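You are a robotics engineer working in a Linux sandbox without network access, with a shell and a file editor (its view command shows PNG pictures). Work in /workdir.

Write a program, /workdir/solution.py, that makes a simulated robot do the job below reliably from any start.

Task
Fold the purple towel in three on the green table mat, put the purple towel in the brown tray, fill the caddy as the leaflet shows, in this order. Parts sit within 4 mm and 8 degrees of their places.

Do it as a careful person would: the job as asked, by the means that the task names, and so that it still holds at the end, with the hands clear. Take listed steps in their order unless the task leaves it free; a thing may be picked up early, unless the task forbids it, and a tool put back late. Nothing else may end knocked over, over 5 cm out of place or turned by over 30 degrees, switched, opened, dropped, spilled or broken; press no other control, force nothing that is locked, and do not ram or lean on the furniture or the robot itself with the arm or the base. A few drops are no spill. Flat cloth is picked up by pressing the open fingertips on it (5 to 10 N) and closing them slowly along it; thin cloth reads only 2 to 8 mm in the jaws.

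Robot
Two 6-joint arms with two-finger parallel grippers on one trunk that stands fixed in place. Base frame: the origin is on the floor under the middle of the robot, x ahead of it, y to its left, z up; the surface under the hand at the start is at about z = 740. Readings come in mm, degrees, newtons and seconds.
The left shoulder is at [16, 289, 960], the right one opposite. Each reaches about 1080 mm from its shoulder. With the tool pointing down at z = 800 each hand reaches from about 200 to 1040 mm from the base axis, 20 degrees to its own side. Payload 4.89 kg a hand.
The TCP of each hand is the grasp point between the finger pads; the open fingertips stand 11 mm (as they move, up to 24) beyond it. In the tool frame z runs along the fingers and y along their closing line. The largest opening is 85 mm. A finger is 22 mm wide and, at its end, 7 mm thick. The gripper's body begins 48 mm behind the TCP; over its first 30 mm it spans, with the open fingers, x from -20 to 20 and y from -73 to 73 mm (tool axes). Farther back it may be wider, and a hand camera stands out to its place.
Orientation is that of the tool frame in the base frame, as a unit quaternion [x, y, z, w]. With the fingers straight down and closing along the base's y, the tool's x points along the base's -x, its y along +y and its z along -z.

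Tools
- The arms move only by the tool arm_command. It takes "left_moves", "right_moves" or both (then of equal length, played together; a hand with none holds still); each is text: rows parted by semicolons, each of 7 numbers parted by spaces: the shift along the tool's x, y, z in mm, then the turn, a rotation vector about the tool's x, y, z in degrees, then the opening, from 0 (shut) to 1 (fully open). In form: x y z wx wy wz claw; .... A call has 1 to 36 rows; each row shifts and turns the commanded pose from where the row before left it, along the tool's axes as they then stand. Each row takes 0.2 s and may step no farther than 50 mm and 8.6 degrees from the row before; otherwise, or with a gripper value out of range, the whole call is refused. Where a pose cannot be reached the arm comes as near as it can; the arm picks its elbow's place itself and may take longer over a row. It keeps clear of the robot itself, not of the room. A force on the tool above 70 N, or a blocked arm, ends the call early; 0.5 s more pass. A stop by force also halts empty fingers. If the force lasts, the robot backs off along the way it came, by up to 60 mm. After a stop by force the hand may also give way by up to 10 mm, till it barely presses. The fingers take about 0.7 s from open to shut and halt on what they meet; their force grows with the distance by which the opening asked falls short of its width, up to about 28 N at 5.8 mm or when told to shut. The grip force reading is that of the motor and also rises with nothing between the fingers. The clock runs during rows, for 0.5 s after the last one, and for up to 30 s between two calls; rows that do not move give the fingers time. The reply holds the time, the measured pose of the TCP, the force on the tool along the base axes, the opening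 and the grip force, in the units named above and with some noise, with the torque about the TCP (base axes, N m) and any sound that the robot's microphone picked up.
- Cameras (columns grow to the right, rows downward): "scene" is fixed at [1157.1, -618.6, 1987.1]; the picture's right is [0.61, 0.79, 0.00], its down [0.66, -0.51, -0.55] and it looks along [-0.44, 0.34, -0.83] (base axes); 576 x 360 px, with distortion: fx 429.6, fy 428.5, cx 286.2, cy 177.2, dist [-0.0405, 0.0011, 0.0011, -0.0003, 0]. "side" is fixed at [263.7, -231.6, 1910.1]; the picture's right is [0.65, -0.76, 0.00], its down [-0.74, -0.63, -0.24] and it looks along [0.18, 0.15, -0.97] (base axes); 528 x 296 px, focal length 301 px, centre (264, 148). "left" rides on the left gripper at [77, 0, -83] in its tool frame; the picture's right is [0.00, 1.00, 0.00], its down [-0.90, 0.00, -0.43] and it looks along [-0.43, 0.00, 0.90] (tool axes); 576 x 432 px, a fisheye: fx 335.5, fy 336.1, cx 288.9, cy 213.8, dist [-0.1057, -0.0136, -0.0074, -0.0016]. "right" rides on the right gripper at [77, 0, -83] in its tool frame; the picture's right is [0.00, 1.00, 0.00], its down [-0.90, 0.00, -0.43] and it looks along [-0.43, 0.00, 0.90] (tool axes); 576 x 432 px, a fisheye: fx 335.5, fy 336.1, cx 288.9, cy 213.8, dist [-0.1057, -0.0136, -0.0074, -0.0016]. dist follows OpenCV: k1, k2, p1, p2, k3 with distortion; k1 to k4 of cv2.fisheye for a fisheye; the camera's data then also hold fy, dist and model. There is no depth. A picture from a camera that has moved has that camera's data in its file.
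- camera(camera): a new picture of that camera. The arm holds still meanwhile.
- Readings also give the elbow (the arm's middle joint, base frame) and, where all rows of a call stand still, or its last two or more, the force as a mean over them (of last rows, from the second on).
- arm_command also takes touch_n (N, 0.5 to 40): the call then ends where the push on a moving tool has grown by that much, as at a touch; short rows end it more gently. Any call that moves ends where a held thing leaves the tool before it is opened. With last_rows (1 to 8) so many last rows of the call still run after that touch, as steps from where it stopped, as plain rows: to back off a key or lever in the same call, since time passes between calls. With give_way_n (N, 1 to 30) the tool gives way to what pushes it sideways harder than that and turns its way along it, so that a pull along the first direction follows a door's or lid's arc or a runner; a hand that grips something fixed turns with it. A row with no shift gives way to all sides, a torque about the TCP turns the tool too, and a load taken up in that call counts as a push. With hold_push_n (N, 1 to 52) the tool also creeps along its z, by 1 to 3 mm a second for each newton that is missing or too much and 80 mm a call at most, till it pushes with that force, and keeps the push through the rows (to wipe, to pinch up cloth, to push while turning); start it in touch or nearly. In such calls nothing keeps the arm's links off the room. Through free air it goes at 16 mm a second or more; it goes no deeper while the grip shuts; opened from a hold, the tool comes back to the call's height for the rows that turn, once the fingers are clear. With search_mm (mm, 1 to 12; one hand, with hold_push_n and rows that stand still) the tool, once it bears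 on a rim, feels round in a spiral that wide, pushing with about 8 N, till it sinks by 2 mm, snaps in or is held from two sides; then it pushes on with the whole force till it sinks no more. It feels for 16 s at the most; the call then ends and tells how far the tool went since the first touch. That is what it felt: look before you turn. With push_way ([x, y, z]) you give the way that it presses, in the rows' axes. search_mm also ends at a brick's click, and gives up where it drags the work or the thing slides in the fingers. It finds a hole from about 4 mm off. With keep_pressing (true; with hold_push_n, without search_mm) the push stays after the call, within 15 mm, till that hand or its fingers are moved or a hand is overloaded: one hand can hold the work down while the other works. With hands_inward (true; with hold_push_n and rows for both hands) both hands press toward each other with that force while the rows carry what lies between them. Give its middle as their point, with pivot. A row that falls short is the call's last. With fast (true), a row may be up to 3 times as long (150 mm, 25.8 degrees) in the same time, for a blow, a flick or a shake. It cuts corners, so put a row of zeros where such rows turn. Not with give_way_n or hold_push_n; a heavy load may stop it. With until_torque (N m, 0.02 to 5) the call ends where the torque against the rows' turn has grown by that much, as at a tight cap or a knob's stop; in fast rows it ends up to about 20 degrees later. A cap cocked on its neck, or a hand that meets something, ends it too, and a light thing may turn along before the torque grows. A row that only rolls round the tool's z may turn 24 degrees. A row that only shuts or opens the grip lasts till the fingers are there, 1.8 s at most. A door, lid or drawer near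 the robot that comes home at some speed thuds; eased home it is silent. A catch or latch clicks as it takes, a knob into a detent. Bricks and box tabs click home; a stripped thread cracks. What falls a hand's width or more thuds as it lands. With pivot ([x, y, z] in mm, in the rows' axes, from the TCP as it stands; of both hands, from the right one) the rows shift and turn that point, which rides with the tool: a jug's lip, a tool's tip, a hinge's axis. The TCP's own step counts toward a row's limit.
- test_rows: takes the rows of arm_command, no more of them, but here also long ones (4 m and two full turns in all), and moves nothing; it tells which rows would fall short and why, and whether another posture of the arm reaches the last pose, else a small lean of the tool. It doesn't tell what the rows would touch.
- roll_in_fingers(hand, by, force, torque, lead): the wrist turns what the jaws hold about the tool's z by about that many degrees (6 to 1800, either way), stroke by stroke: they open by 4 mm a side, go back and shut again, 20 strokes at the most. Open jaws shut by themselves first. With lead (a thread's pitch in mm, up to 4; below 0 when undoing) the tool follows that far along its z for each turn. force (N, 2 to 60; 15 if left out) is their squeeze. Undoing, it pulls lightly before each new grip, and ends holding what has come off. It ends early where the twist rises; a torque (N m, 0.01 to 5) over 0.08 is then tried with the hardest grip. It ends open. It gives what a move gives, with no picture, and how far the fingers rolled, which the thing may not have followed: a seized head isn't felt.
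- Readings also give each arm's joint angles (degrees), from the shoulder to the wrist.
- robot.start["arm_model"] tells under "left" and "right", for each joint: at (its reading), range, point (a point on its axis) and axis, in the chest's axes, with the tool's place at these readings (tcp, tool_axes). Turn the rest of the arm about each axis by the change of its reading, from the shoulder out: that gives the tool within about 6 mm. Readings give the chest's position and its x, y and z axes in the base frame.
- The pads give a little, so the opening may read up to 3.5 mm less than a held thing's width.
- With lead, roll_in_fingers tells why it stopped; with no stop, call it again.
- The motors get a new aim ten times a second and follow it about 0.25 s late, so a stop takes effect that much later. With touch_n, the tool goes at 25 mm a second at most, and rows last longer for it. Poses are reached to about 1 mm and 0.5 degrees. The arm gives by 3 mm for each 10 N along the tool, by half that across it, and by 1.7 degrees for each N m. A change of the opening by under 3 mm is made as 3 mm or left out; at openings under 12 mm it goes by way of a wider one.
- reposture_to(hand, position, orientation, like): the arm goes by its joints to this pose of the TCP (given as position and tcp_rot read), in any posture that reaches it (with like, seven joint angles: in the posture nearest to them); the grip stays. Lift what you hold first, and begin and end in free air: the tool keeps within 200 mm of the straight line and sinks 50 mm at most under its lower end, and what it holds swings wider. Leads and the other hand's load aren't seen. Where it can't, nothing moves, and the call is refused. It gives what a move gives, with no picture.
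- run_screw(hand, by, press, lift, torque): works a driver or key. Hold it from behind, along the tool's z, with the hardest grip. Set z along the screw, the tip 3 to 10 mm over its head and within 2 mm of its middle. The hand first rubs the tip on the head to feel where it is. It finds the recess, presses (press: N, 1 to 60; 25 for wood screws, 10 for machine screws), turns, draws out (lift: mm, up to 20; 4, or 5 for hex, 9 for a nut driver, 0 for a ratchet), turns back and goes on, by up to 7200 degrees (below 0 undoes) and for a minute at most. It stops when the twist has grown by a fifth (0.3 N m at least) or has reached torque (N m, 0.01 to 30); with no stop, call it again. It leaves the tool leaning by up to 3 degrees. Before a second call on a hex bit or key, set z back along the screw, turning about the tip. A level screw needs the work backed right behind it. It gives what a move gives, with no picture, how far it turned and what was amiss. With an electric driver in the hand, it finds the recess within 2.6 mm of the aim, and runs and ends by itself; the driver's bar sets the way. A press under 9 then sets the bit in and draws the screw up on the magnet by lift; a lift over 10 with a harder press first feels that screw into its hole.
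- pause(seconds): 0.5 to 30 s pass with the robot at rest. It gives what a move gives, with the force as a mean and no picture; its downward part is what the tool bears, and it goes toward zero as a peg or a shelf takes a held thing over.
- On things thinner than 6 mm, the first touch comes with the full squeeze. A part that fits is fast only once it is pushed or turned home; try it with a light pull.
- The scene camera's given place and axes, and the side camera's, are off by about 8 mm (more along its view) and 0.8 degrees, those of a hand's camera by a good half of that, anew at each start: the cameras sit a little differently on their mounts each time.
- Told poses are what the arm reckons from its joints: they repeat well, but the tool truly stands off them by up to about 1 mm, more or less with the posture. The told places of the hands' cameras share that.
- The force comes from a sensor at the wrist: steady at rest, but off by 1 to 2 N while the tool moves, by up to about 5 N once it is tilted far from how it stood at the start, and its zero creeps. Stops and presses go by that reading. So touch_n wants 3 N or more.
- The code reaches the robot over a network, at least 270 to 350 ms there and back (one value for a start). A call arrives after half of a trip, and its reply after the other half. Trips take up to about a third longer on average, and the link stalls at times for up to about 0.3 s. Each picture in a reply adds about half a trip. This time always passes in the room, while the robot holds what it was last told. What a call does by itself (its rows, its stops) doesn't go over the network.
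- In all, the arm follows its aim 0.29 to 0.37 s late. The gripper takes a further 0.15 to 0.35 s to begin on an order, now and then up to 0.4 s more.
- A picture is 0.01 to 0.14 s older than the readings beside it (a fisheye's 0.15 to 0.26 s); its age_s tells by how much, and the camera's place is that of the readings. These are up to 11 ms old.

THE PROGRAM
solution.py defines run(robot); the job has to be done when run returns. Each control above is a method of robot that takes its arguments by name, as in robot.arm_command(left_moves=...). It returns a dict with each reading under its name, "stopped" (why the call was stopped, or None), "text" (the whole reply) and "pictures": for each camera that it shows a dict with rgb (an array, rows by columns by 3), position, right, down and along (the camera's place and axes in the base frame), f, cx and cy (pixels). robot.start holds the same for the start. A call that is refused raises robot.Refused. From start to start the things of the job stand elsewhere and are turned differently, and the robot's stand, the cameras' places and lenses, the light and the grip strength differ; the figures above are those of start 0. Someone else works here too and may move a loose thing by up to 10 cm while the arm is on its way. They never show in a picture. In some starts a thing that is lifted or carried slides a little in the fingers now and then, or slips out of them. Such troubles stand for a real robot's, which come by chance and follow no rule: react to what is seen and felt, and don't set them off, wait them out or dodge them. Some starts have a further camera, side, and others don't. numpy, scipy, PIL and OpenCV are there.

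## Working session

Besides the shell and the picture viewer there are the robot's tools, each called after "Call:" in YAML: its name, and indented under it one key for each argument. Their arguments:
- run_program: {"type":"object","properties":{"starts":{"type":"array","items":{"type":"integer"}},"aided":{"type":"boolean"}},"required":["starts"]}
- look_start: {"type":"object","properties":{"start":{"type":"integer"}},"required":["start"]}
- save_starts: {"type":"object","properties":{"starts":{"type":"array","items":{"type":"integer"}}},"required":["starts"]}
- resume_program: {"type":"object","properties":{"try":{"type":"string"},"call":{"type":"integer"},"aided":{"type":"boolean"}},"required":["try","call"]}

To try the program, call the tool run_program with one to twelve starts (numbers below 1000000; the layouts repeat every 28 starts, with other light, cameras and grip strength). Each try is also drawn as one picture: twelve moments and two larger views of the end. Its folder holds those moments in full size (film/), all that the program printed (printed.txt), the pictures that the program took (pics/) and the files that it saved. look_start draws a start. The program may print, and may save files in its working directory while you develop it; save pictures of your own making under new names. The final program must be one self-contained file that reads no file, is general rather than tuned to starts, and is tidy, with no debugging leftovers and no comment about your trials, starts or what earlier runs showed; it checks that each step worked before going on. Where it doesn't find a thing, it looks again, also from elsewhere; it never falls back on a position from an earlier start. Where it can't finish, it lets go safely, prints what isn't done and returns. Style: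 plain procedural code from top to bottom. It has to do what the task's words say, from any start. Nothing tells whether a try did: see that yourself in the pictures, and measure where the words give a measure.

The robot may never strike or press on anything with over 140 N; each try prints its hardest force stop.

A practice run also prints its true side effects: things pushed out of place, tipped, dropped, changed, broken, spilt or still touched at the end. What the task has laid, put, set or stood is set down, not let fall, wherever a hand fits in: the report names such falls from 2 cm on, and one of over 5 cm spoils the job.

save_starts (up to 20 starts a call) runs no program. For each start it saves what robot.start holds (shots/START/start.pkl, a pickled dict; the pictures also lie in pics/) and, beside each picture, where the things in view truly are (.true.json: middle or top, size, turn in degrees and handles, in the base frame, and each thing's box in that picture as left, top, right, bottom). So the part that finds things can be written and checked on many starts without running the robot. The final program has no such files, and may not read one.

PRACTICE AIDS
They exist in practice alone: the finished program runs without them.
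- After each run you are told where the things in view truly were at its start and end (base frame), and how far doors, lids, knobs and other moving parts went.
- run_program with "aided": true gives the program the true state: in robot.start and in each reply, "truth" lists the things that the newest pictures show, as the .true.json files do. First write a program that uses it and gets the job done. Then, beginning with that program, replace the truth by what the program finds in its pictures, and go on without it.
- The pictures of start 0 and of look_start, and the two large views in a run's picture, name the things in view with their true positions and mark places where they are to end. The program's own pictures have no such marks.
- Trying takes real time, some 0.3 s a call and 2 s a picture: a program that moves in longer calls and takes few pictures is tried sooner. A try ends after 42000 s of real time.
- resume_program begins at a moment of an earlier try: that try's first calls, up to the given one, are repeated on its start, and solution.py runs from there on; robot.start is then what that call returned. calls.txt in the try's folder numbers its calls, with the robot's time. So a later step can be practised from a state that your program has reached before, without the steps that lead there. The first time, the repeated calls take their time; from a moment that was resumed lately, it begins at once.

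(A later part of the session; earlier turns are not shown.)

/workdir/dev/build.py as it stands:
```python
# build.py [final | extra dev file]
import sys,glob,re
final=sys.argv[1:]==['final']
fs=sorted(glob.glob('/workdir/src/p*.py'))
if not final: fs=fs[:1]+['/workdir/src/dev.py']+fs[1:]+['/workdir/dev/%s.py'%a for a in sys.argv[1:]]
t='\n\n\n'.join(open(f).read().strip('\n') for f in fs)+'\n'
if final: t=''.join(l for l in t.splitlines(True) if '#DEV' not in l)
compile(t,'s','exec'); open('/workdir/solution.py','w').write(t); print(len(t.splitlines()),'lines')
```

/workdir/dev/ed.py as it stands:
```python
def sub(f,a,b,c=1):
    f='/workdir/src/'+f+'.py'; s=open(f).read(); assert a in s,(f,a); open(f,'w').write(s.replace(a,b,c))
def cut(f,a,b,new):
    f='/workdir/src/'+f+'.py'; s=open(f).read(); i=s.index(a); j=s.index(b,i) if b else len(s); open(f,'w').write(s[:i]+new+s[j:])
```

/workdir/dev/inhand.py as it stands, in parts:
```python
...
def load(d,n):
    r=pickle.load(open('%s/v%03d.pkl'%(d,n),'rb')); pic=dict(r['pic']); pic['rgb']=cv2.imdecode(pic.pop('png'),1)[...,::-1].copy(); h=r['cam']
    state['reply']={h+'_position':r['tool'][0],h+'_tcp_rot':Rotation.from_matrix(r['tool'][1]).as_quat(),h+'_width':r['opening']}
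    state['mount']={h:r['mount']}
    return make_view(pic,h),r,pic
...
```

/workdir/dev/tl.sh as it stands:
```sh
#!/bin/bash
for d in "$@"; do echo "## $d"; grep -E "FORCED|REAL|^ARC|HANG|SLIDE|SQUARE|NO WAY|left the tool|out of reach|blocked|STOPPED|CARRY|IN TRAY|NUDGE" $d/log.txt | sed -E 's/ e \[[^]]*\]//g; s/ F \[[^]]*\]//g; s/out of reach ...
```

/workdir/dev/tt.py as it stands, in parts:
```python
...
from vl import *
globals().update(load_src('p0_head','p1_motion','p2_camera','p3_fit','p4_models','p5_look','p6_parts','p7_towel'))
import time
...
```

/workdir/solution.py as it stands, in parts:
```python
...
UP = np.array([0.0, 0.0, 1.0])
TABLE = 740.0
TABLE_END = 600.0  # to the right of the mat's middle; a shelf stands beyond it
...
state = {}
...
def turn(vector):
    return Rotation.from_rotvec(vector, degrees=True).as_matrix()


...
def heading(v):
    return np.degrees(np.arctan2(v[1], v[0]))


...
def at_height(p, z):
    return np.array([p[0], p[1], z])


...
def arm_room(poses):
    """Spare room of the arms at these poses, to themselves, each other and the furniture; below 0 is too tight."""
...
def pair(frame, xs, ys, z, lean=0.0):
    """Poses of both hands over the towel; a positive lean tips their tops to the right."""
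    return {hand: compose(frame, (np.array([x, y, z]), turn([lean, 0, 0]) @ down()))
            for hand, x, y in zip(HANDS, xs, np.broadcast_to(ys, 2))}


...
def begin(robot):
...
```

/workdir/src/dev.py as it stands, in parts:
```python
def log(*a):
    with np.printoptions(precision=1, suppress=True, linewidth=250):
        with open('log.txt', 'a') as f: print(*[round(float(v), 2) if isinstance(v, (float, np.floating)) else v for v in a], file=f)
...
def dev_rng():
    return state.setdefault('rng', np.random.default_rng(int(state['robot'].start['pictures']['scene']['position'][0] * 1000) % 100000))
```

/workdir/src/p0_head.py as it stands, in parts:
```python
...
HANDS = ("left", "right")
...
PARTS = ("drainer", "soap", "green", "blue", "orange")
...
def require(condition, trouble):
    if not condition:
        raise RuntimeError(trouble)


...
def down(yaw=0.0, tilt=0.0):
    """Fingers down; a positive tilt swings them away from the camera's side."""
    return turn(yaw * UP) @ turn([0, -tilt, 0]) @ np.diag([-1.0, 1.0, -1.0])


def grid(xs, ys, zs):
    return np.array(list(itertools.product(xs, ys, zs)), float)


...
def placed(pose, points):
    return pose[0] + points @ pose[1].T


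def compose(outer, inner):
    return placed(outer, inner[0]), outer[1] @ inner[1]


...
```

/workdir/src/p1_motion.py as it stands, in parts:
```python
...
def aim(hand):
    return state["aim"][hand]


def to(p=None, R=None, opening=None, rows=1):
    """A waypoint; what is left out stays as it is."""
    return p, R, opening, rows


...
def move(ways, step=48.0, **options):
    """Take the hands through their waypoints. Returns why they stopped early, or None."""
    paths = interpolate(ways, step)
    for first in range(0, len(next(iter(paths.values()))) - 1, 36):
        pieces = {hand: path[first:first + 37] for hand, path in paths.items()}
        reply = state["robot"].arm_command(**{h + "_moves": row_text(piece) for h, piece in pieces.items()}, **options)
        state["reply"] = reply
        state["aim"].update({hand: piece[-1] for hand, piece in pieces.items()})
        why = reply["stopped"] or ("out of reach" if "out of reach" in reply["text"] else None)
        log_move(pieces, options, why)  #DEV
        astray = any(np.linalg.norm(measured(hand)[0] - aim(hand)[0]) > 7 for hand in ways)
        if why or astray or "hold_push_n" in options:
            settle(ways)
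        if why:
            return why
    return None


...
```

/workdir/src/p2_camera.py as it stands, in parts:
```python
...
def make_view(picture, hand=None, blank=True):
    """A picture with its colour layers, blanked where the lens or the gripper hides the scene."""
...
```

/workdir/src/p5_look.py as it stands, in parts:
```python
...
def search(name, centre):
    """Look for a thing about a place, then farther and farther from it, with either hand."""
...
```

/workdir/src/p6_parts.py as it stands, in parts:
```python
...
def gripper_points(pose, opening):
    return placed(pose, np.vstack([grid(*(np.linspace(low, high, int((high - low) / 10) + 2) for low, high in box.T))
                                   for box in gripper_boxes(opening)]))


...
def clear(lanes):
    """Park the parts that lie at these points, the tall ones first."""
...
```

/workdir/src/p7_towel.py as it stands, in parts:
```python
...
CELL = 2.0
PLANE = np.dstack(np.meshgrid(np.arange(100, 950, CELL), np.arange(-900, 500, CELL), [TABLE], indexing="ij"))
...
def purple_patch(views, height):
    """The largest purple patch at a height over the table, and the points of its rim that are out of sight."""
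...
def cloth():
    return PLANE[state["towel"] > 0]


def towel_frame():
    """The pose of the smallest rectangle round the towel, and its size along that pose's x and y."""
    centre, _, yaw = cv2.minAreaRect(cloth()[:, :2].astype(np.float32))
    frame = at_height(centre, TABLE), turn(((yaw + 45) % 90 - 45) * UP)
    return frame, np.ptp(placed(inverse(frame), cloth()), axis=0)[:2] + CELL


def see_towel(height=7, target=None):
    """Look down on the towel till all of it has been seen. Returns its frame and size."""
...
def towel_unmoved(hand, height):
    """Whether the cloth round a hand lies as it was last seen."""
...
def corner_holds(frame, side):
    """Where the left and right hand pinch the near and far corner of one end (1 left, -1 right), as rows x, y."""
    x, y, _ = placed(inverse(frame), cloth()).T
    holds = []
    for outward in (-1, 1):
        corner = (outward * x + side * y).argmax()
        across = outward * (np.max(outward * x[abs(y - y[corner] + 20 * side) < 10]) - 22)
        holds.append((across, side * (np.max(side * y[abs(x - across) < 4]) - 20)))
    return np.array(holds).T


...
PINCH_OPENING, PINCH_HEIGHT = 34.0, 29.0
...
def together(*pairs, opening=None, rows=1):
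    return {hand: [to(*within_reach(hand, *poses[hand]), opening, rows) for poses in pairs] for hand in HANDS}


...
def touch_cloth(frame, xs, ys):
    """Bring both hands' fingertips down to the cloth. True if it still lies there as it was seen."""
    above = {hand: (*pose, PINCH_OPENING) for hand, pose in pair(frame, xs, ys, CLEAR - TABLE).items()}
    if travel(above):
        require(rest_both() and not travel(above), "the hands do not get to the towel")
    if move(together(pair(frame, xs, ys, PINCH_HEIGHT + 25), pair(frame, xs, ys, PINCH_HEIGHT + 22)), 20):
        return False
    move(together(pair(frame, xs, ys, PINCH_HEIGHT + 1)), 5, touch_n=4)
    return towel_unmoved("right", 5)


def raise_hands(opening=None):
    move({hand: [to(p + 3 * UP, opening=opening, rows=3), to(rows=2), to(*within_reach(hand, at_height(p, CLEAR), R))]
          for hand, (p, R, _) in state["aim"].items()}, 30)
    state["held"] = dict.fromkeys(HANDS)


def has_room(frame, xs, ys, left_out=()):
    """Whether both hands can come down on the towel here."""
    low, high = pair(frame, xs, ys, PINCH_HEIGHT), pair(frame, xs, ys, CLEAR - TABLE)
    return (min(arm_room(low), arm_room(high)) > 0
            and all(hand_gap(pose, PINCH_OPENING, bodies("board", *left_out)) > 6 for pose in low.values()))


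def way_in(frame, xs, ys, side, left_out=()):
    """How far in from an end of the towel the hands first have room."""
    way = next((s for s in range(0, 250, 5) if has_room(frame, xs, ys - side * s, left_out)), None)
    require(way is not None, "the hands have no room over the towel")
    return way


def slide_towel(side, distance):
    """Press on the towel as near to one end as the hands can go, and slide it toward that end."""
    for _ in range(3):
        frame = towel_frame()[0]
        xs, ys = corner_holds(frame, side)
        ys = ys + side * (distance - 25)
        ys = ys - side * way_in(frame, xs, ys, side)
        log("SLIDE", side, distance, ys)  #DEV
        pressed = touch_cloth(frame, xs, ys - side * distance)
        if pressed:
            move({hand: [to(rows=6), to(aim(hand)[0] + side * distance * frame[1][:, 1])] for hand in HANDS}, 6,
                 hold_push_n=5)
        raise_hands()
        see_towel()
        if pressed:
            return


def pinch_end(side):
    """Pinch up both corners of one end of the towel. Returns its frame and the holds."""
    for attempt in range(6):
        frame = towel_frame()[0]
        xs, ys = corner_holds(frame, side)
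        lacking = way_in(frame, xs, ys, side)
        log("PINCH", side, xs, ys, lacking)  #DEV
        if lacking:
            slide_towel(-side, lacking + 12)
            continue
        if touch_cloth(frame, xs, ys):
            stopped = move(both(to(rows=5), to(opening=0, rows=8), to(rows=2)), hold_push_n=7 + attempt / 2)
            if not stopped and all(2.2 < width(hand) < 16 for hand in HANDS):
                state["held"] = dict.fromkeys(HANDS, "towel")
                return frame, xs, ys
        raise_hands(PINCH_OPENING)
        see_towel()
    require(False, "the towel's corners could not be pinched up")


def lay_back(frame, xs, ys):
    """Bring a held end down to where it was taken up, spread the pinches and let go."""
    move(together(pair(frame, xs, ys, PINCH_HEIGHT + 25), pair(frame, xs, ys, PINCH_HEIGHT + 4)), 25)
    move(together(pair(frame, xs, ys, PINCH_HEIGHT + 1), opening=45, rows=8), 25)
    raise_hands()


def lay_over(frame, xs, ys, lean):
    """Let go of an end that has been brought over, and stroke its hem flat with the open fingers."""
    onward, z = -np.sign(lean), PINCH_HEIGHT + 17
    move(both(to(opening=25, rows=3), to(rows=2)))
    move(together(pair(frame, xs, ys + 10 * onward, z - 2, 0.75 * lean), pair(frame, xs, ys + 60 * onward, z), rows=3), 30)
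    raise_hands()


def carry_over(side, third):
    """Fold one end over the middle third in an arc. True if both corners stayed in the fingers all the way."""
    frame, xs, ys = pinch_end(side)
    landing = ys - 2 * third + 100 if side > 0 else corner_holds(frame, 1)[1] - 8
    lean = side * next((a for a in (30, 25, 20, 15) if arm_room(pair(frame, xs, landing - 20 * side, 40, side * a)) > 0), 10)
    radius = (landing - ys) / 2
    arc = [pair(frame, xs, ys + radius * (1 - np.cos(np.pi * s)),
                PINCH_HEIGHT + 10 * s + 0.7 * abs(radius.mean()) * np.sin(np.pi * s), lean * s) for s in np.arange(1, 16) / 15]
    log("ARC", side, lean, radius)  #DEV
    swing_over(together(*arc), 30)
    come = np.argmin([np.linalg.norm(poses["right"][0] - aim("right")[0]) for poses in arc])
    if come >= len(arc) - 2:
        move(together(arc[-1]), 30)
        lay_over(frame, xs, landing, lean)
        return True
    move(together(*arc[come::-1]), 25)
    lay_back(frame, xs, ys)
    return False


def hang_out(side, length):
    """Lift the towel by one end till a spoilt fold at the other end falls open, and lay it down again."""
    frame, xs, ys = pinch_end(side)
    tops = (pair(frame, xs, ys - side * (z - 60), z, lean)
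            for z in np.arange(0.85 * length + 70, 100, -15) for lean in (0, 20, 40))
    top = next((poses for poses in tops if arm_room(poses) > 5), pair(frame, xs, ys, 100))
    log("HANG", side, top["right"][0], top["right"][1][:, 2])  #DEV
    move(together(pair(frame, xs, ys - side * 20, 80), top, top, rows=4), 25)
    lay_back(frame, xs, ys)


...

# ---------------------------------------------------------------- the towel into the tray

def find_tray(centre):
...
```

View /tmp/a.png

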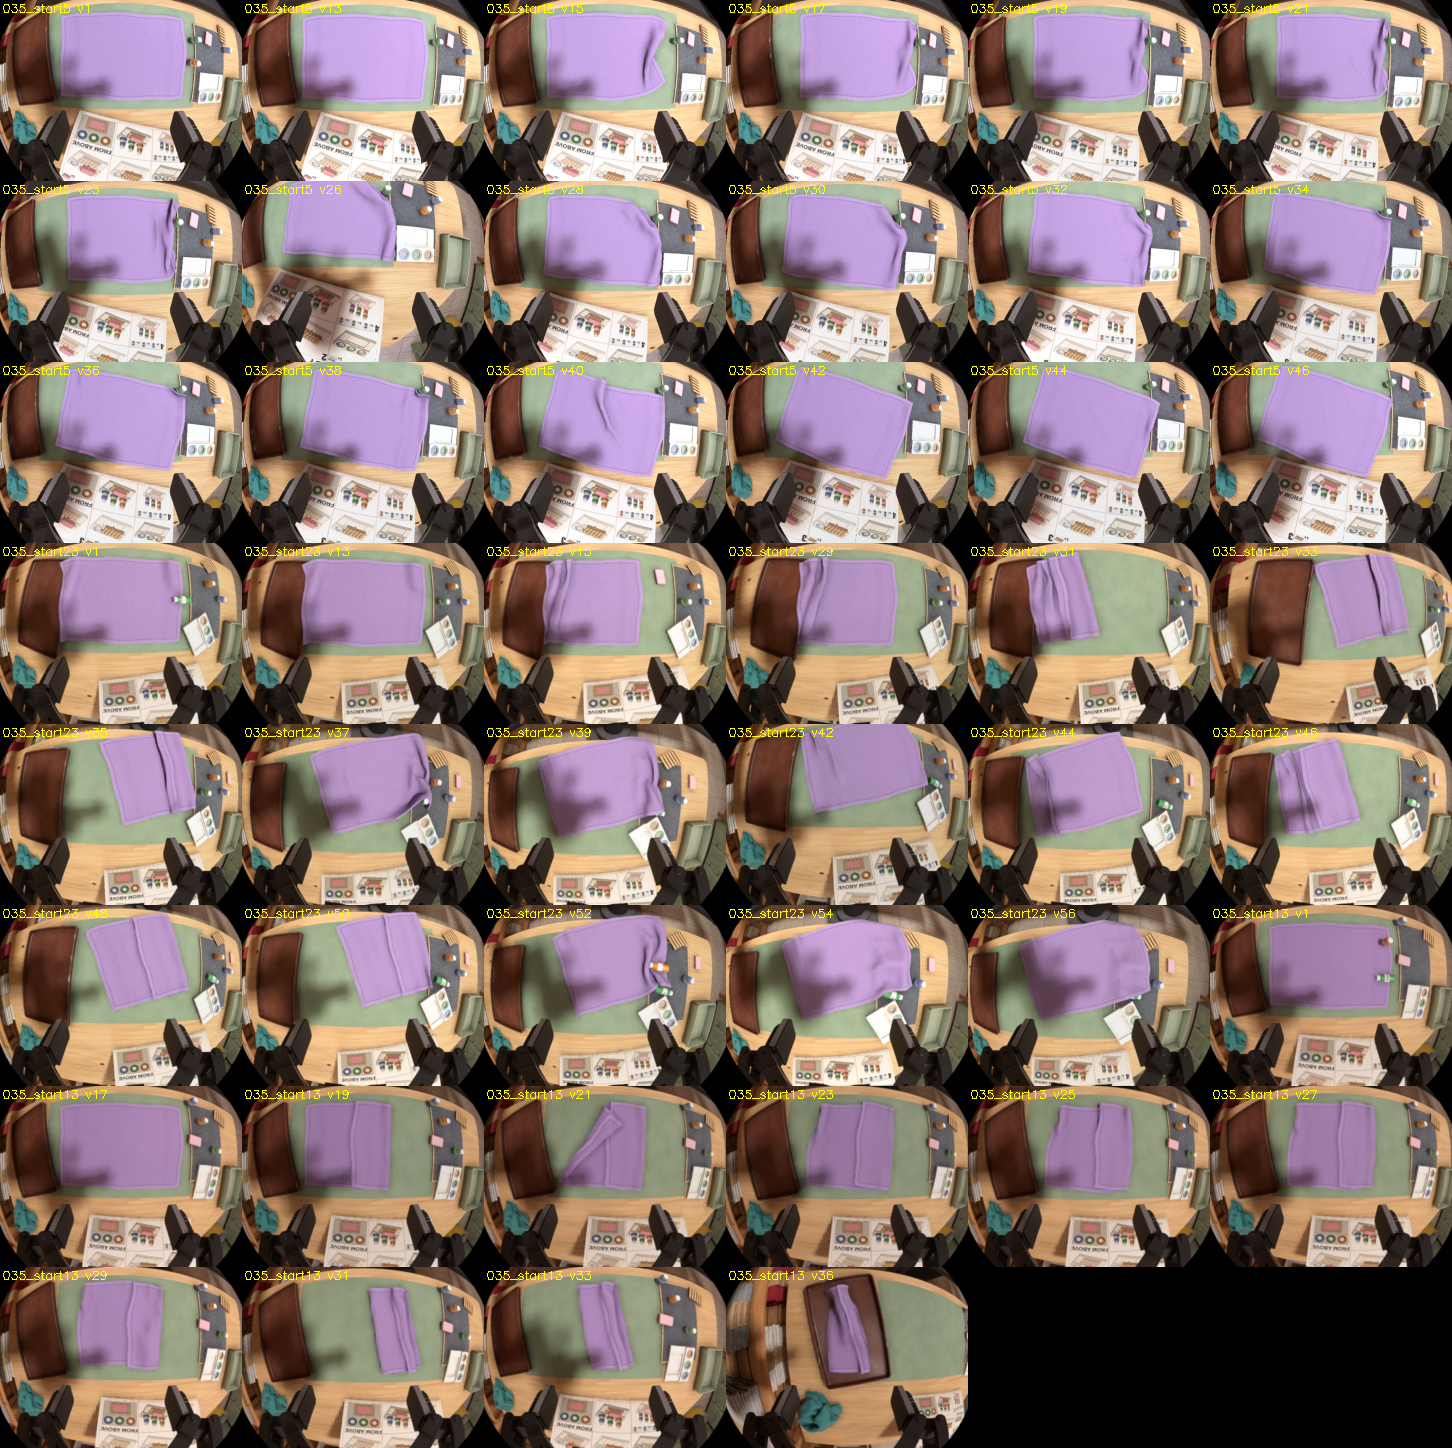

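```bash
cd /workdir && python3 dev/build.py >/dev/null && ls shots | tr '\n' ' ' && cat > dev/hangroom.py <<'E'
import sys,pickle,json,glob,numpy as np
sys.path.insert(0,'/workdir'); import solution as S
from solution import *
def setup(n):
    st=pickle.load(open('/workdir/shots/%d/start.pkl'%n,'rb'))
    class R: start=st
    S.begin(R)
    T={}
    for f in glob.glob('/workdir/shots/%d/pics/*.true.json'%n):
        j=json.load(open(f)); j=j if isinstance(j,list) else j.get('things',j)
        for t in j: T[t['name']]=t
    t=T['purple towel']; c=np.array(t['own_corners'],float)
    ctr,_,yaw=cv2.minAreaRect(c[:,:2].astype(np.float32))
    mat=at_height(ctr,TABLE),turn(((yaw+45)%90-45)*UP)
    state['table end']=ctr[1]-TABLE_END
    return mat,T
def need(mat,xs,y,z):
    return next((l for l in sorted(range(-70,71,5),key=abs) if arm_room(pair(mat,xs,y,z,l))>3),None)
if __name__=='__main__':
  for n in range(28):
    mat,T=setup(n); xs=np.array([-127,127.]); out=[]
    for side,L in ((1,448),(-1,448),(1,300)):
        hem=-side*L/2
        path=[(0,L+40),(70,L-40)]+[(70+s*(L-115),L-40+s*(54-L+40)) for s in (0.25,0.5,0.75,1)]+[(L-20,30)]
        out.append(' '.join('%4s'%need(mat,xs,hem+side*y,z) for y,z in path))
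    print('%2d'%n,mat[0][:2].astype(int),'%3d'%heading(mat[1][:,0]),' | '.join(out))
E
python3 dev/hangroom.py
```

```text
0 1 10 11 12 13 14 15 16 17 18 19 2 20 21 22 23 24 25 26 27 3 4 5 6 7 8 9  0 [ 501 -163]  -1 None   -5    0    0    0    0    0 |    5    0    0    0    0    0    0 |    0    0    0    0    0    0    0
 1 [ 602 -263]  -1 None  -40   -5    0    0    0    0 |   15    0    0    0    0  -15  -20 |  -25   -5    0    0    0    0    0
 2 [ 602 -163]  -1 None  -15    0    0    0    0    0 |   30    0    0    0    0    0    0 |   -5    0    0    0    0    0    0
 3 [ 501 -263]  -1 None  -30   -5    0    0    0    0 |    0    0    0    0    0   -5  -10 |  -25   -5    0    0    0    0    0
 4 [ 452 -113]  -1  -15    0    0    0    0    0    0 |    5    0    0    0    0    0    0 |    0    0    0    0    0    0    0
 5 [ 402 -213]  -1 None  -15    0    0    0    0    0 |    0    0    0    0    0  -10  -15 |  -15    0    0    0    0    0    0
 6 [ 602 -213]  -1 None  -25    0    0    0    0    0 |   20    0    0    0    0    0   -5 |  -15    0    0    0    0    0    0
 7 [ 552 -163]  -1 None  -10    0    0    0    0    0 |   15    0    0    0    0    0    0 |    0    0    0    0    0    0    0
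 8 [ 552 -163]  -1 None  -10    0    0    0    0    0 |   15    0    0    0    0    0    0 |    0    0    0    0    0    0    0
 9 [ 501 -263]  -1 None  -30   -5    0    0    0    0 |    0    0    0    0    0   -5  -10 |  -25   -5    0    0    0    0    0
10 [ 552 -163]  -1 None  -10    0    0    0    0    0 |   15    0    0    0    0    0    0 |    0    0    0    0    0    0    0
11 [ 552 -163]  -1 None  -10    0    0    0    0    0 |   15    0    0    0    0    0    0 |    0    0    0    0    0    0    0
12 [ 552 -113]  -1  -20    0    0    0    0    0    0 |   25    0    0    0    0    0    0 |    0    0    0    0    0    0    0
13 [ 502 -213]  -1 None  -15    0    0    0    0    0 |    0    0    0    0    0    0    0 |  -15    0    0    0    0    0    0
14 [ 402 -163]  -1  -30   -5    0    0    0    0    0 |    0    0    0    0    0    0   -5 |   -5    0    0    0    0    0    0
15 [ 400 -163]   0  -35   -5    0    0    0    0    0 |    0    0    0    0    0    0   -5 |   -5    0    0    0    0    0    0
16 [ 552 -113]  -1  -20    0    0    0    0    0    0 |   25    0    0    0    0    0    0 |    0    0    0    0    0    0    0
17 [552 -63]   0  -15    0    0    0    0    0    0 |   30    5    0    0    0    0    0 |    0    0    0    0    0    0    0
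18 [ 452 -113]  -1  -15    0    0    0    0    0    0 |    5    0    0    0    0    0    0 |    0    0    0    0    0    0    0
19 [ 602 -213]  -1 None  -25    0    0    0    0    0 |   20    0    0    0    0    0   -5 |  -15    0    0    0    0    0    0
20 [ 502 -213]  -1 None  -15    0    0    0    0    0 |    0    0    0    0    0    0    0 |  -15    0    0    0    0    0    0
21 [ 552 -163]  -1 None  -10    0    0    0    0    0 |   15    0    0    0    0    0    0 |    0    0    0    0    0    0    0
22 [ 552 -113]  -1  -20    0    0    0    0    0    0 |   25    0    0    0    0    0    0 |    0    0    0    0    0    0    0
23 [ 555 -210]   0 None  -20    0    0    0    0    0 |   10    0    0    0    0    0    0 |  -15    0    0    0    0    0    0
24 [ 552 -113]  -1  -20    0    0    0    0    0    0 |   25    0    0    0    0    0    0 |    0    0    0    0    0    0    0
25 [ 402 -163]  -1  -30   -5    0    0    0    0    0 |    0    0    0    0    0    0   -5 |   -5    0    0    0    0    0    0
26 [ 452 -263]  -1 None  -30   -5    0    0    0    0 |    0    0    0    0    0    0   -5 |  -25   -5    0    0    0    0    0
27 [ 402 -113]  -1  -10    0    0    0    0    0    0 |    0    0    0    0    0    0    0 |    0    0    0    0    0    0    0
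```

```bash
cd /workdir && cat > /tmp/t.py <<'E'
import sys; sys.path.insert(0,'/workdir/dev')
from hangroom import *
for n in (1,3,5,6,14,19,25,26,13):
    mat,T=setup(n); xs=np.array([-130,130.])
    lack=next(s for s in range(0,200,5) if min(arm_room(pair(mat,xs,-206+s,z)) for z in (29,135))>0)
    res=[]
    for tl in range(-30,31,10):
        for tr in range(-30,31,10):
            def P(y,z): return {h:compose(mat,(np.array([x,y,z]),down(0,t))) for h,x,t in zip(HANDS,xs,(tl,tr))}
            l=next((s for s in range(0,200,5) if min(arm_room(P(-206+s,z)) for z in (29,135))>0),999)
            res.append((l,abs(tl)+abs(tr),tl,tr))
    print(n,mat[0][:2].astype(int),lack,sorted(res)[:3])
E
python3 /tmp/t.py
```

```text
1 [ 602 -263] 85 [(25, 30, 30, 0), (25, 40, 30, -10), (25, 40, 30, 10)]
3 [ 501 -263] 60 [(25, 10, 10, 0), (45, 10, 0, -10), (45, 20, 0, -20)]
5 [ 402 -213] 65 [(0, 20, -10, -10), (0, 40, -20, -20), (0, 50, -20, -30)]
6 [ 602 -213] 35 [(0, 20, 20, 0), (0, 30, 20, -10), (0, 30, 20, 10)]
14 [ 402 -163] 20 [(0, 10, -10, 0), (0, 20, -10, -10), (0, 30, -10, -20)]
19 [ 602 -213] 35 [(0, 20, 20, 0), (0, 30, 20, -10), (0, 30, 20, 10)]
25 [ 402 -163] 20 [(0, 10, -10, 0), (0, 20, -10, -10), (0, 30, -10, -20)]
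26 [ 452 -263] 60 [(25, 10, 0, -10), (40, 20, -10, -10), (40, 30, -10, -20)]
13 [ 502 -213] 10 [(0, 10, 0, -10), (0, 10, 10, 0), (0, 20, 0, -20)]
```

```bash
cd /workdir && cat runs/0[23]*/log.txt | grep -oE "stopped in row.{0,100}|blocked.{0,60}" | sed -E 's/[0-9.]+/N/g; s/(left|right) hand/H/' | cut -c1-80 | sort | uniq -c | sort -rn | head -12; grep -h "TOWEL seen" runs/035_start{1,2,6,24,12,14,19,25}/log.txt | awk '{$1="";$2="";print}' | tr -s ' ' | paste - - - | cut -c1-200
```

```text
    232 stopped in row N (H): the force on the tool changed by as much as was asked; the
     59 stopped in row N (H): the arm was blocked (arm near the other arm); the commande
     31 stopped in row N (H): the held thing left the tool; the commanded pose is now th
     11 stopped in row N (H): the arm was blocked (upper arm on the other arm); the comm
      4 stopped in row N (H): the arm was blocked (forearm on the other arm); the comman
      4 stopped in row N (H): it sank and bears again, or is held from two sides; the co
      1 stopped in row N (H): the force on the tool changed by as much as was asked (upp
      1 stopped in row N (H): the arm was blocked; the commanded pose is now the measure
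      1 stopped in row N (H): the arm was blocked (forearm on something outside); the co
 [ 604.3 -261.2] yaw -0.94 [309.5 452.6] fill 0.93	 [ 604.4 -261.2] yaw -0.93 [309.5 452.5] fill 0.92	 [ 604.2 -307.9] yaw -1.05 [309.7 433.7] fill 0.91
 [ 604.2 -308.3] yaw -1.04 [309.7 434.2] fill 0.91	 [ 599.4 -374.3] yaw -4.24 [305.2 288.9] fill 0.92	 [ 607.3 -271.7] yaw -2.64 [307.3 294.9] fill 0.94
 [ 608.2 -247.2] yaw -2.39 [307.9 293.2] fill 0.94	 [ 607.6 -170.7] yaw -4.46 [317.1 149.7] fill 0.92	 [ 608.7 -171.6] yaw -4.3 [311.6 145.5] fill 0.92
 [ 612.6 -643.6] yaw -9.46 [317.3 149.6] fill 0.81	 [ 599. -161.] yaw 0.0 [312. 456.] fill 0.91	 [ 599. -162.] yaw 0.0 [312. 454.] fill 0.92
 [ 601.5 -207.3] yaw -1.01 [307.6 452.6] fill 0.92	 [ 601.4 -208.2] yaw -1.01 [307.5 450.8] fill 0.92	 [ 600.4 -264. ] yaw 1.65 [313.5 294.2] fill 0.92
 [ 597.8 -221.9] yaw 1.34 [311.4 296.3] fill 0.92	 [ 596.5 -154. ] yaw 0.86 [309.5 146.3] fill 0.91	 [ 595.2 -155. ] yaw 0.89 [308.5 144.4] fill 0.95
 [ 600.4 -558.7] yaw 12.09 [319.9 151.3] fill 0.79	 [ 606.3 -212.1] yaw -1.51 [309.9 453.8] fill 0.93	 [ 606.8 -210.7] yaw -1.27 [308.5 451.3] fill 0.94
 [ 603.3 -270.5] yaw -0.63 [310.4 314.4] fill 0.94	 [ 604. -234.1] yaw -0.82 [312.2 314.5] fill 0.94	 [ 604.3 -154.4] yaw 1.26 [310. 165.4] fill 0.93
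 [ 605.2 -155.8] yaw 1.68 [304.2 162.1] fill 0.92	 [ 611.3 -605.8] yaw -10.01 [312.4 161.1] fill 0.76	 [ 556. -109.2] yaw -1.38 [310.2 455. ] fill 0.91
 [ 555.9 -107.8] yaw -1.29 [310.1 453.2] fill 0.91	 [ 553. -185.7] yaw -1.21 [308.8 453.1] fill 0.94	 [ 553.8 -185.7] yaw -1.22 [310.1 453.1] fill 0.93
 [ 551.2 -243. ] yaw -0.42 [310.8 310.2] fill 0.94	 [ 551. -164.] yaw 2.03 [308.3 164.4] fill 0.9	 [ 551.8 -165.2] yaw 1.7 [302.3 160.8] fill 0.9
 [ 548. -542.] yaw 0.0 [322. 130.] fill 0.77	 [ 556. -109.] yaw -0.67 [310.4 451.6] fill 0.93	 [ 556.4 -108.2] yaw -0.94 [309.4 450.5] fill 0.94
 [ 554. -164.9] yaw 0.86 [313.4 308.4] fill 0.92	 [553.4 -80.2] yaw 2.88 [317.5 165.8] fill 0.91	 [554.4 -82.2] yaw 3.29 [310.6 160. ] fill 0.91
 [ 559.4 -464.8] yaw 3.69 [318.8 163.3] fill 0.79	 [ 402. -159.8] yaw -1.29 [310.6 453.3] fill 0.93	 [ 402.2 -160.9] yaw -1.51 [309.5 452.1] fill 0.93
 [ 399. -219.] yaw 0.0 [312. 304.] fill 0.94	 [ 400.6 -225.3] yaw -1.59 [305.7 303.4] fill 0.94	 [ 401.1 -226.4] yaw -0.42 [307.1 299.4] fill 0.95
 [ 400.1 -146.6] yaw -0.42 [310.8 157.4] fill 0.92	 [ 399.3 -149.1] yaw -0.86 [305.4 152.6] fill 0.93	 [ 413.1 -552.1] yaw 1.79 [313.2 150.9] fill 0.8
 [ 605.5 -214.4] yaw -0.32 [307.3 450.8] fill 0.94	 [ 604.5 -213.4] yaw -0.33 [305.3 448.8] fill 0.94	 [ 605.4 -231.4] yaw -0.33 [307.1 448.9] fill 0.93
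 [ 604.5 -230.4] yaw -0.32 [305.2 446.9] fill 0.94	 [ 603.7 -285.1] yaw 1.27 [310.9 298.1] fill 0.93	 [ 599.9 -235.9] yaw 0.89 [309.2 298.2] fill 0.94
 [ 595.6 -161.2] yaw 2.29 [311.5 150.6] fill 0.92	 [ 596.9 -163.3] yaw 2.95 [305.9 147.6] fill 0.92	 [ 624.6 -573.8] yaw -5.19 [313.1 153.2] fill 0.73
 [ 408.4 -160.4] yaw -1.77 [308.9 450.7] fill 0.93	 [ 407.4 -160.1] yaw -1.62 [307.9 450.3] fill 0.94	 [ 406.3 -182. ] yaw -1.64 [308.7 450.4] fill 0.93
 [ 406.5 -181.4] yaw -1.61 [309.4 451.8] fill 0.93	 [ 410.5 -180.4] yaw -4.74 [301.9 446.2] fill 0.94	 [ 405.3 -232.4] yaw -4.24 [309.6 311.1] fill 0.93
 [ 407.3 -206. ] yaw -4.17 [310.4 312.4] fill 0.93	 [ 410.6 -218.2] yaw -2.56 [307. 306.9] fill 0.94	 [ 413.2 -143.3] yaw -2.47 [311.7 161.2] fill 0.92
 [ 412.5 -144.4] yaw -2.53 [306.2 155.4] fill 0.92	 [ 389. -552.] yaw 0.0 [312. 158.] fill 0.75	
```

```bash
cd /workdir && cat > /tmp/e.py <<'E'
import sys; sys.path.insert(0,'/workdir/dev')
from ed import *
sub('p1_motion','''why = reply["stopped"] or ("out of reach" if "out of reach" in reply["text"] else None)''','''why = "the arm was blocked or fell short" if "out of reach" in reply["text"] else reply["stopped"]''')
sub('p7_towel','corner = (outward * x + side * y).argmax()','corner = (1.3 * outward * x + side * y).argmax()')
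sub('p7_towel','''    move(together(pair(frame, xs, ys, PINCH_HEIGHT + 1)), 5, touch_n=4)
    return towel_unmoved("right", 5)''','''    stopped = move(together(pair(frame, xs, ys, PINCH_HEIGHT + 1)), 5, touch_n=4)
    return "blocked" not in (stopped or "") and towel_unmoved("right", 5)''')
sub('p7_towel','''            move({hand: [to(rows=6), to(aim(hand)[0] + side * distance * frame[1][:, 1])] for hand in HANDS}, 6,
                 hold_push_n=5)''','''            way = side * distance * state["mat"][1][:, 1]
            move({hand: [to(rows=6), to(aim(hand)[0] + way)] for hand in HANDS}, 6, hold_push_n=5)''')
sub('p7_towel','slide_towel(-side, lacking + 12)','slide_towel(-side, lacking + 18)')
sub('p7_towel','for attempt in range(6):\n        frame = towel_frame()[0]','for attempt in range(8):\n        frame = towel_frame()[0]')
sub('p7_towel','''"""Fold one end over the middle third in an arc. True if both corners stayed in the fingers all the way."""''','''"""Fold one end over the middle third in an arc; if a corner slips on the way, take the other one back."""''')
sub('p7_towel','landing = ys - 2 * third + 100 if','landing = ys.max() - 2 * third + 94 if')
sub('p7_towel','''        lay_over(frame, xs, landing, lean)
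        return True
    move(together(*arc[come::-1]), 25)
    lay_back(frame, xs, ys)
    return False''','''        lay_over(frame, xs, landing, lean)
    else:
        move(together(*arc[come::-1]), 25)
        lay_down(frame, xs, ys)''')
sub('p7_towel','''def lay_back(frame, xs, ys):
    """Bring a held end down to where it was taken up, spread the pinches and let go."""''','''def lay_down(frame, xs, ys):
    """Bring a held end down to the mat, spread the pinches and let go."""''')
cut('p7_towel','def hang_out(','# ---------------------------------------------------------------- the towel into','''def roomy(frame, xs, y, z):
    """Poses of both hands over the towel, leant or shifted along it as far as the arms need."""
    changes = sorted(itertools.product(range(-40, 41, 5), range(-150, 151, 15)), key=lambda c: abs(c[0]) + abs(c[1]))
    options = (pair(frame, xs, y + shift, z, lean) for lean, shift in changes)
    return next((poses for poses in options if arm_room(poses) > 3), pair(frame, xs, y, z))


def hang_out(side, length):
    """Lift the towel by one end, so that a spoilt fold falls open, and lay it out again in the middle of the mat."""
    frame, xs, ys = pinch_end(side)
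    lifted = roomy(frame, xs, ys - 20 * side, 80)
    mat, xs = state["mat"], np.array([-0.5, 0.5]) * np.hypot(np.ptp(xs), np.ptp(ys))
    end = length / 2 - 10
    steps = [(0, length + 15), (-end, length + 15), (-end, length), *np.linspace((70 - end, length - 60), (end, 67), 5)]
    way = [roomy(mat, xs, side * y, z) for y, z in steps]
    log("HANG", side, length, [int(heading(w["left"][1][1:, 1])) for w in way])  #DEV
    if move(together(lifted, *way, rows=4), 20):
        move(together(way[-1]), 20)
    if has_room(mat, xs, side * end):
        lay_down(mat, xs, side * end)
    else:
        raise_hands(45)


def squareness(side):
    """How far apart the holds at one end are, less what they lie askew."""
    xs, ys = corner_holds(towel_frame()[0], side)
    return np.ptp(xs) - 0.7 * np.ptp(ys)


def lies_square(shortest, longest):
    """Whether the towel was last seen as a full rectangle of such a length."""
    size = towel_frame()[1]
    log("SQUARE?", shortest, longest, size, len(cloth()) * CELL ** 2 / size.prod())  #DEV
    return shortest < size[1] < longest and size.prod() - len(cloth()) * CELL ** 2 < 17 * size.sum()


def fold_in_three(depth, third):
    """Fold in the left end, then the right one. Whenever the towel lies badly, hang it out by its better end."""
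    thirds, used = 3, {1: 0, -1: 0}
    for _ in range(18):
        length = towel_frame()[1][1]
        thirds = 3 if length > 2.4 * third else thirds
        side = 1 if thirds == 3 else -1
        log("STATE", thirds, length, squareness(1), squareness(-1), depth - 74)  #DEV
        if squareness(side) > depth - 74 and length > thirds * third - 60:
            carry_over(side, third)
            see_towel()
            if thirds == 2 and lies_square(third - 35, third + 28):
                return
            if thirds == 3 and lies_square(2 * third - 65, 2 * third + 28):
                thirds, used = 2, {1: 0, -1: 0}
        else:
            end = max((1, -1), key=lambda s: squareness(s) - 20 * used[s] - 30 * (s == side))
            used[end] += 1
            thirds = 3 if end < 0 else thirds
            hang_out(end, thirds * third)
            see_towel()
    require(False, "the towel would not lie folded")


def uncover_towel():
    """Take the parts off the towel and out of the hands' way. If one is missing, look under the towel's end."""
    frame, (depth, length) = towel_frame()
    xs, end = np.array([-1, 1]) * (depth / 2 - 22), length / 2 - 20
    lacking = way_in(frame, xs, end, 1, PARTS)
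    inward = lacking + 18 * (lacking > 0)
    spread = placed(frame, grid(np.arange(-depth / 2, depth / 2, 5), np.arange(-length / 2, length / 2, 5), [5]))
    hands = [gripper_points(pose, PINCH_OPENING) for pose in pair(frame, xs, end - inward, PINCH_HEIGHT).values()]
    clear(np.vstack([spread, *hands]))
    missing = [name for name in PARTS if name not in state["things"]]
    if missing:
        see_towel()
        slide_towel(-1, 100)
        for name in missing:
            search(name, placed(frame, np.array([0, end, 0])))
        clear(np.vstack([spread, *hands]))
        see_towel()
        slide_towel(1, max(95 - inward, 20))


def fold_towel():
    views = [make_view(picture, name if name in HANDS else None) for name, picture in state["reply"]["pictures"].items()]
    glimpsed = PLANE[purple_patch(views, 5)[0] > 0]
    centre = glimpsed.mean(0) if len(glimpsed) else PLANE.mean((0, 1))
    state["table end"] = centre[1] - TABLE_END
    mat, (depth, length) = see_towel(5, centre)
    state["mat"], state["table end"] = mat, mat[0][1] - TABLE_END
    find_tray(placed(mat, np.array([0, -length / 2 - 150, 0])))
    survey(placed(mat, np.array([-20, length / 2 + 115, 0])))
    uncover_towel()
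    see_towel()
    fold_in_three(depth, length / 3)


''')
E
python3 /tmp/e.py && sed -i 's/|HANG|SLIDE|SQUARE|/|HANG |STATE|SLIDE|/' dev/tl.sh && cat > dev/x3.py <<'E'
survey = truth_survey
def fill_caddy(): pass
def towel_to_tray(): pass
COUNT = []
def swing_over(ways, step):
    side = np.sign(ways['left'][0][0][1] - ways['left'][-1][0][1]); COUNT.append(side)
    if COUNT.count(side) > 1: return move(ways, step)
    k, hand = dev_rng().integers(7, 14), HANDS[dev_rng().integers(2)]
    log('FORCED SLIP', side, k, hand)
    if move({h: w[:k] for h, w in ways.items()}, step): log('REAL SLIP'); return 'slip'
    move({hand: [to(aim(hand)[0] + 15 * UP, opening=30, rows=2), to(rows=3), to(opening=0)]})
    return 'slip'
E
python3 dev/build.py x3
```

```text
1564 lines
```

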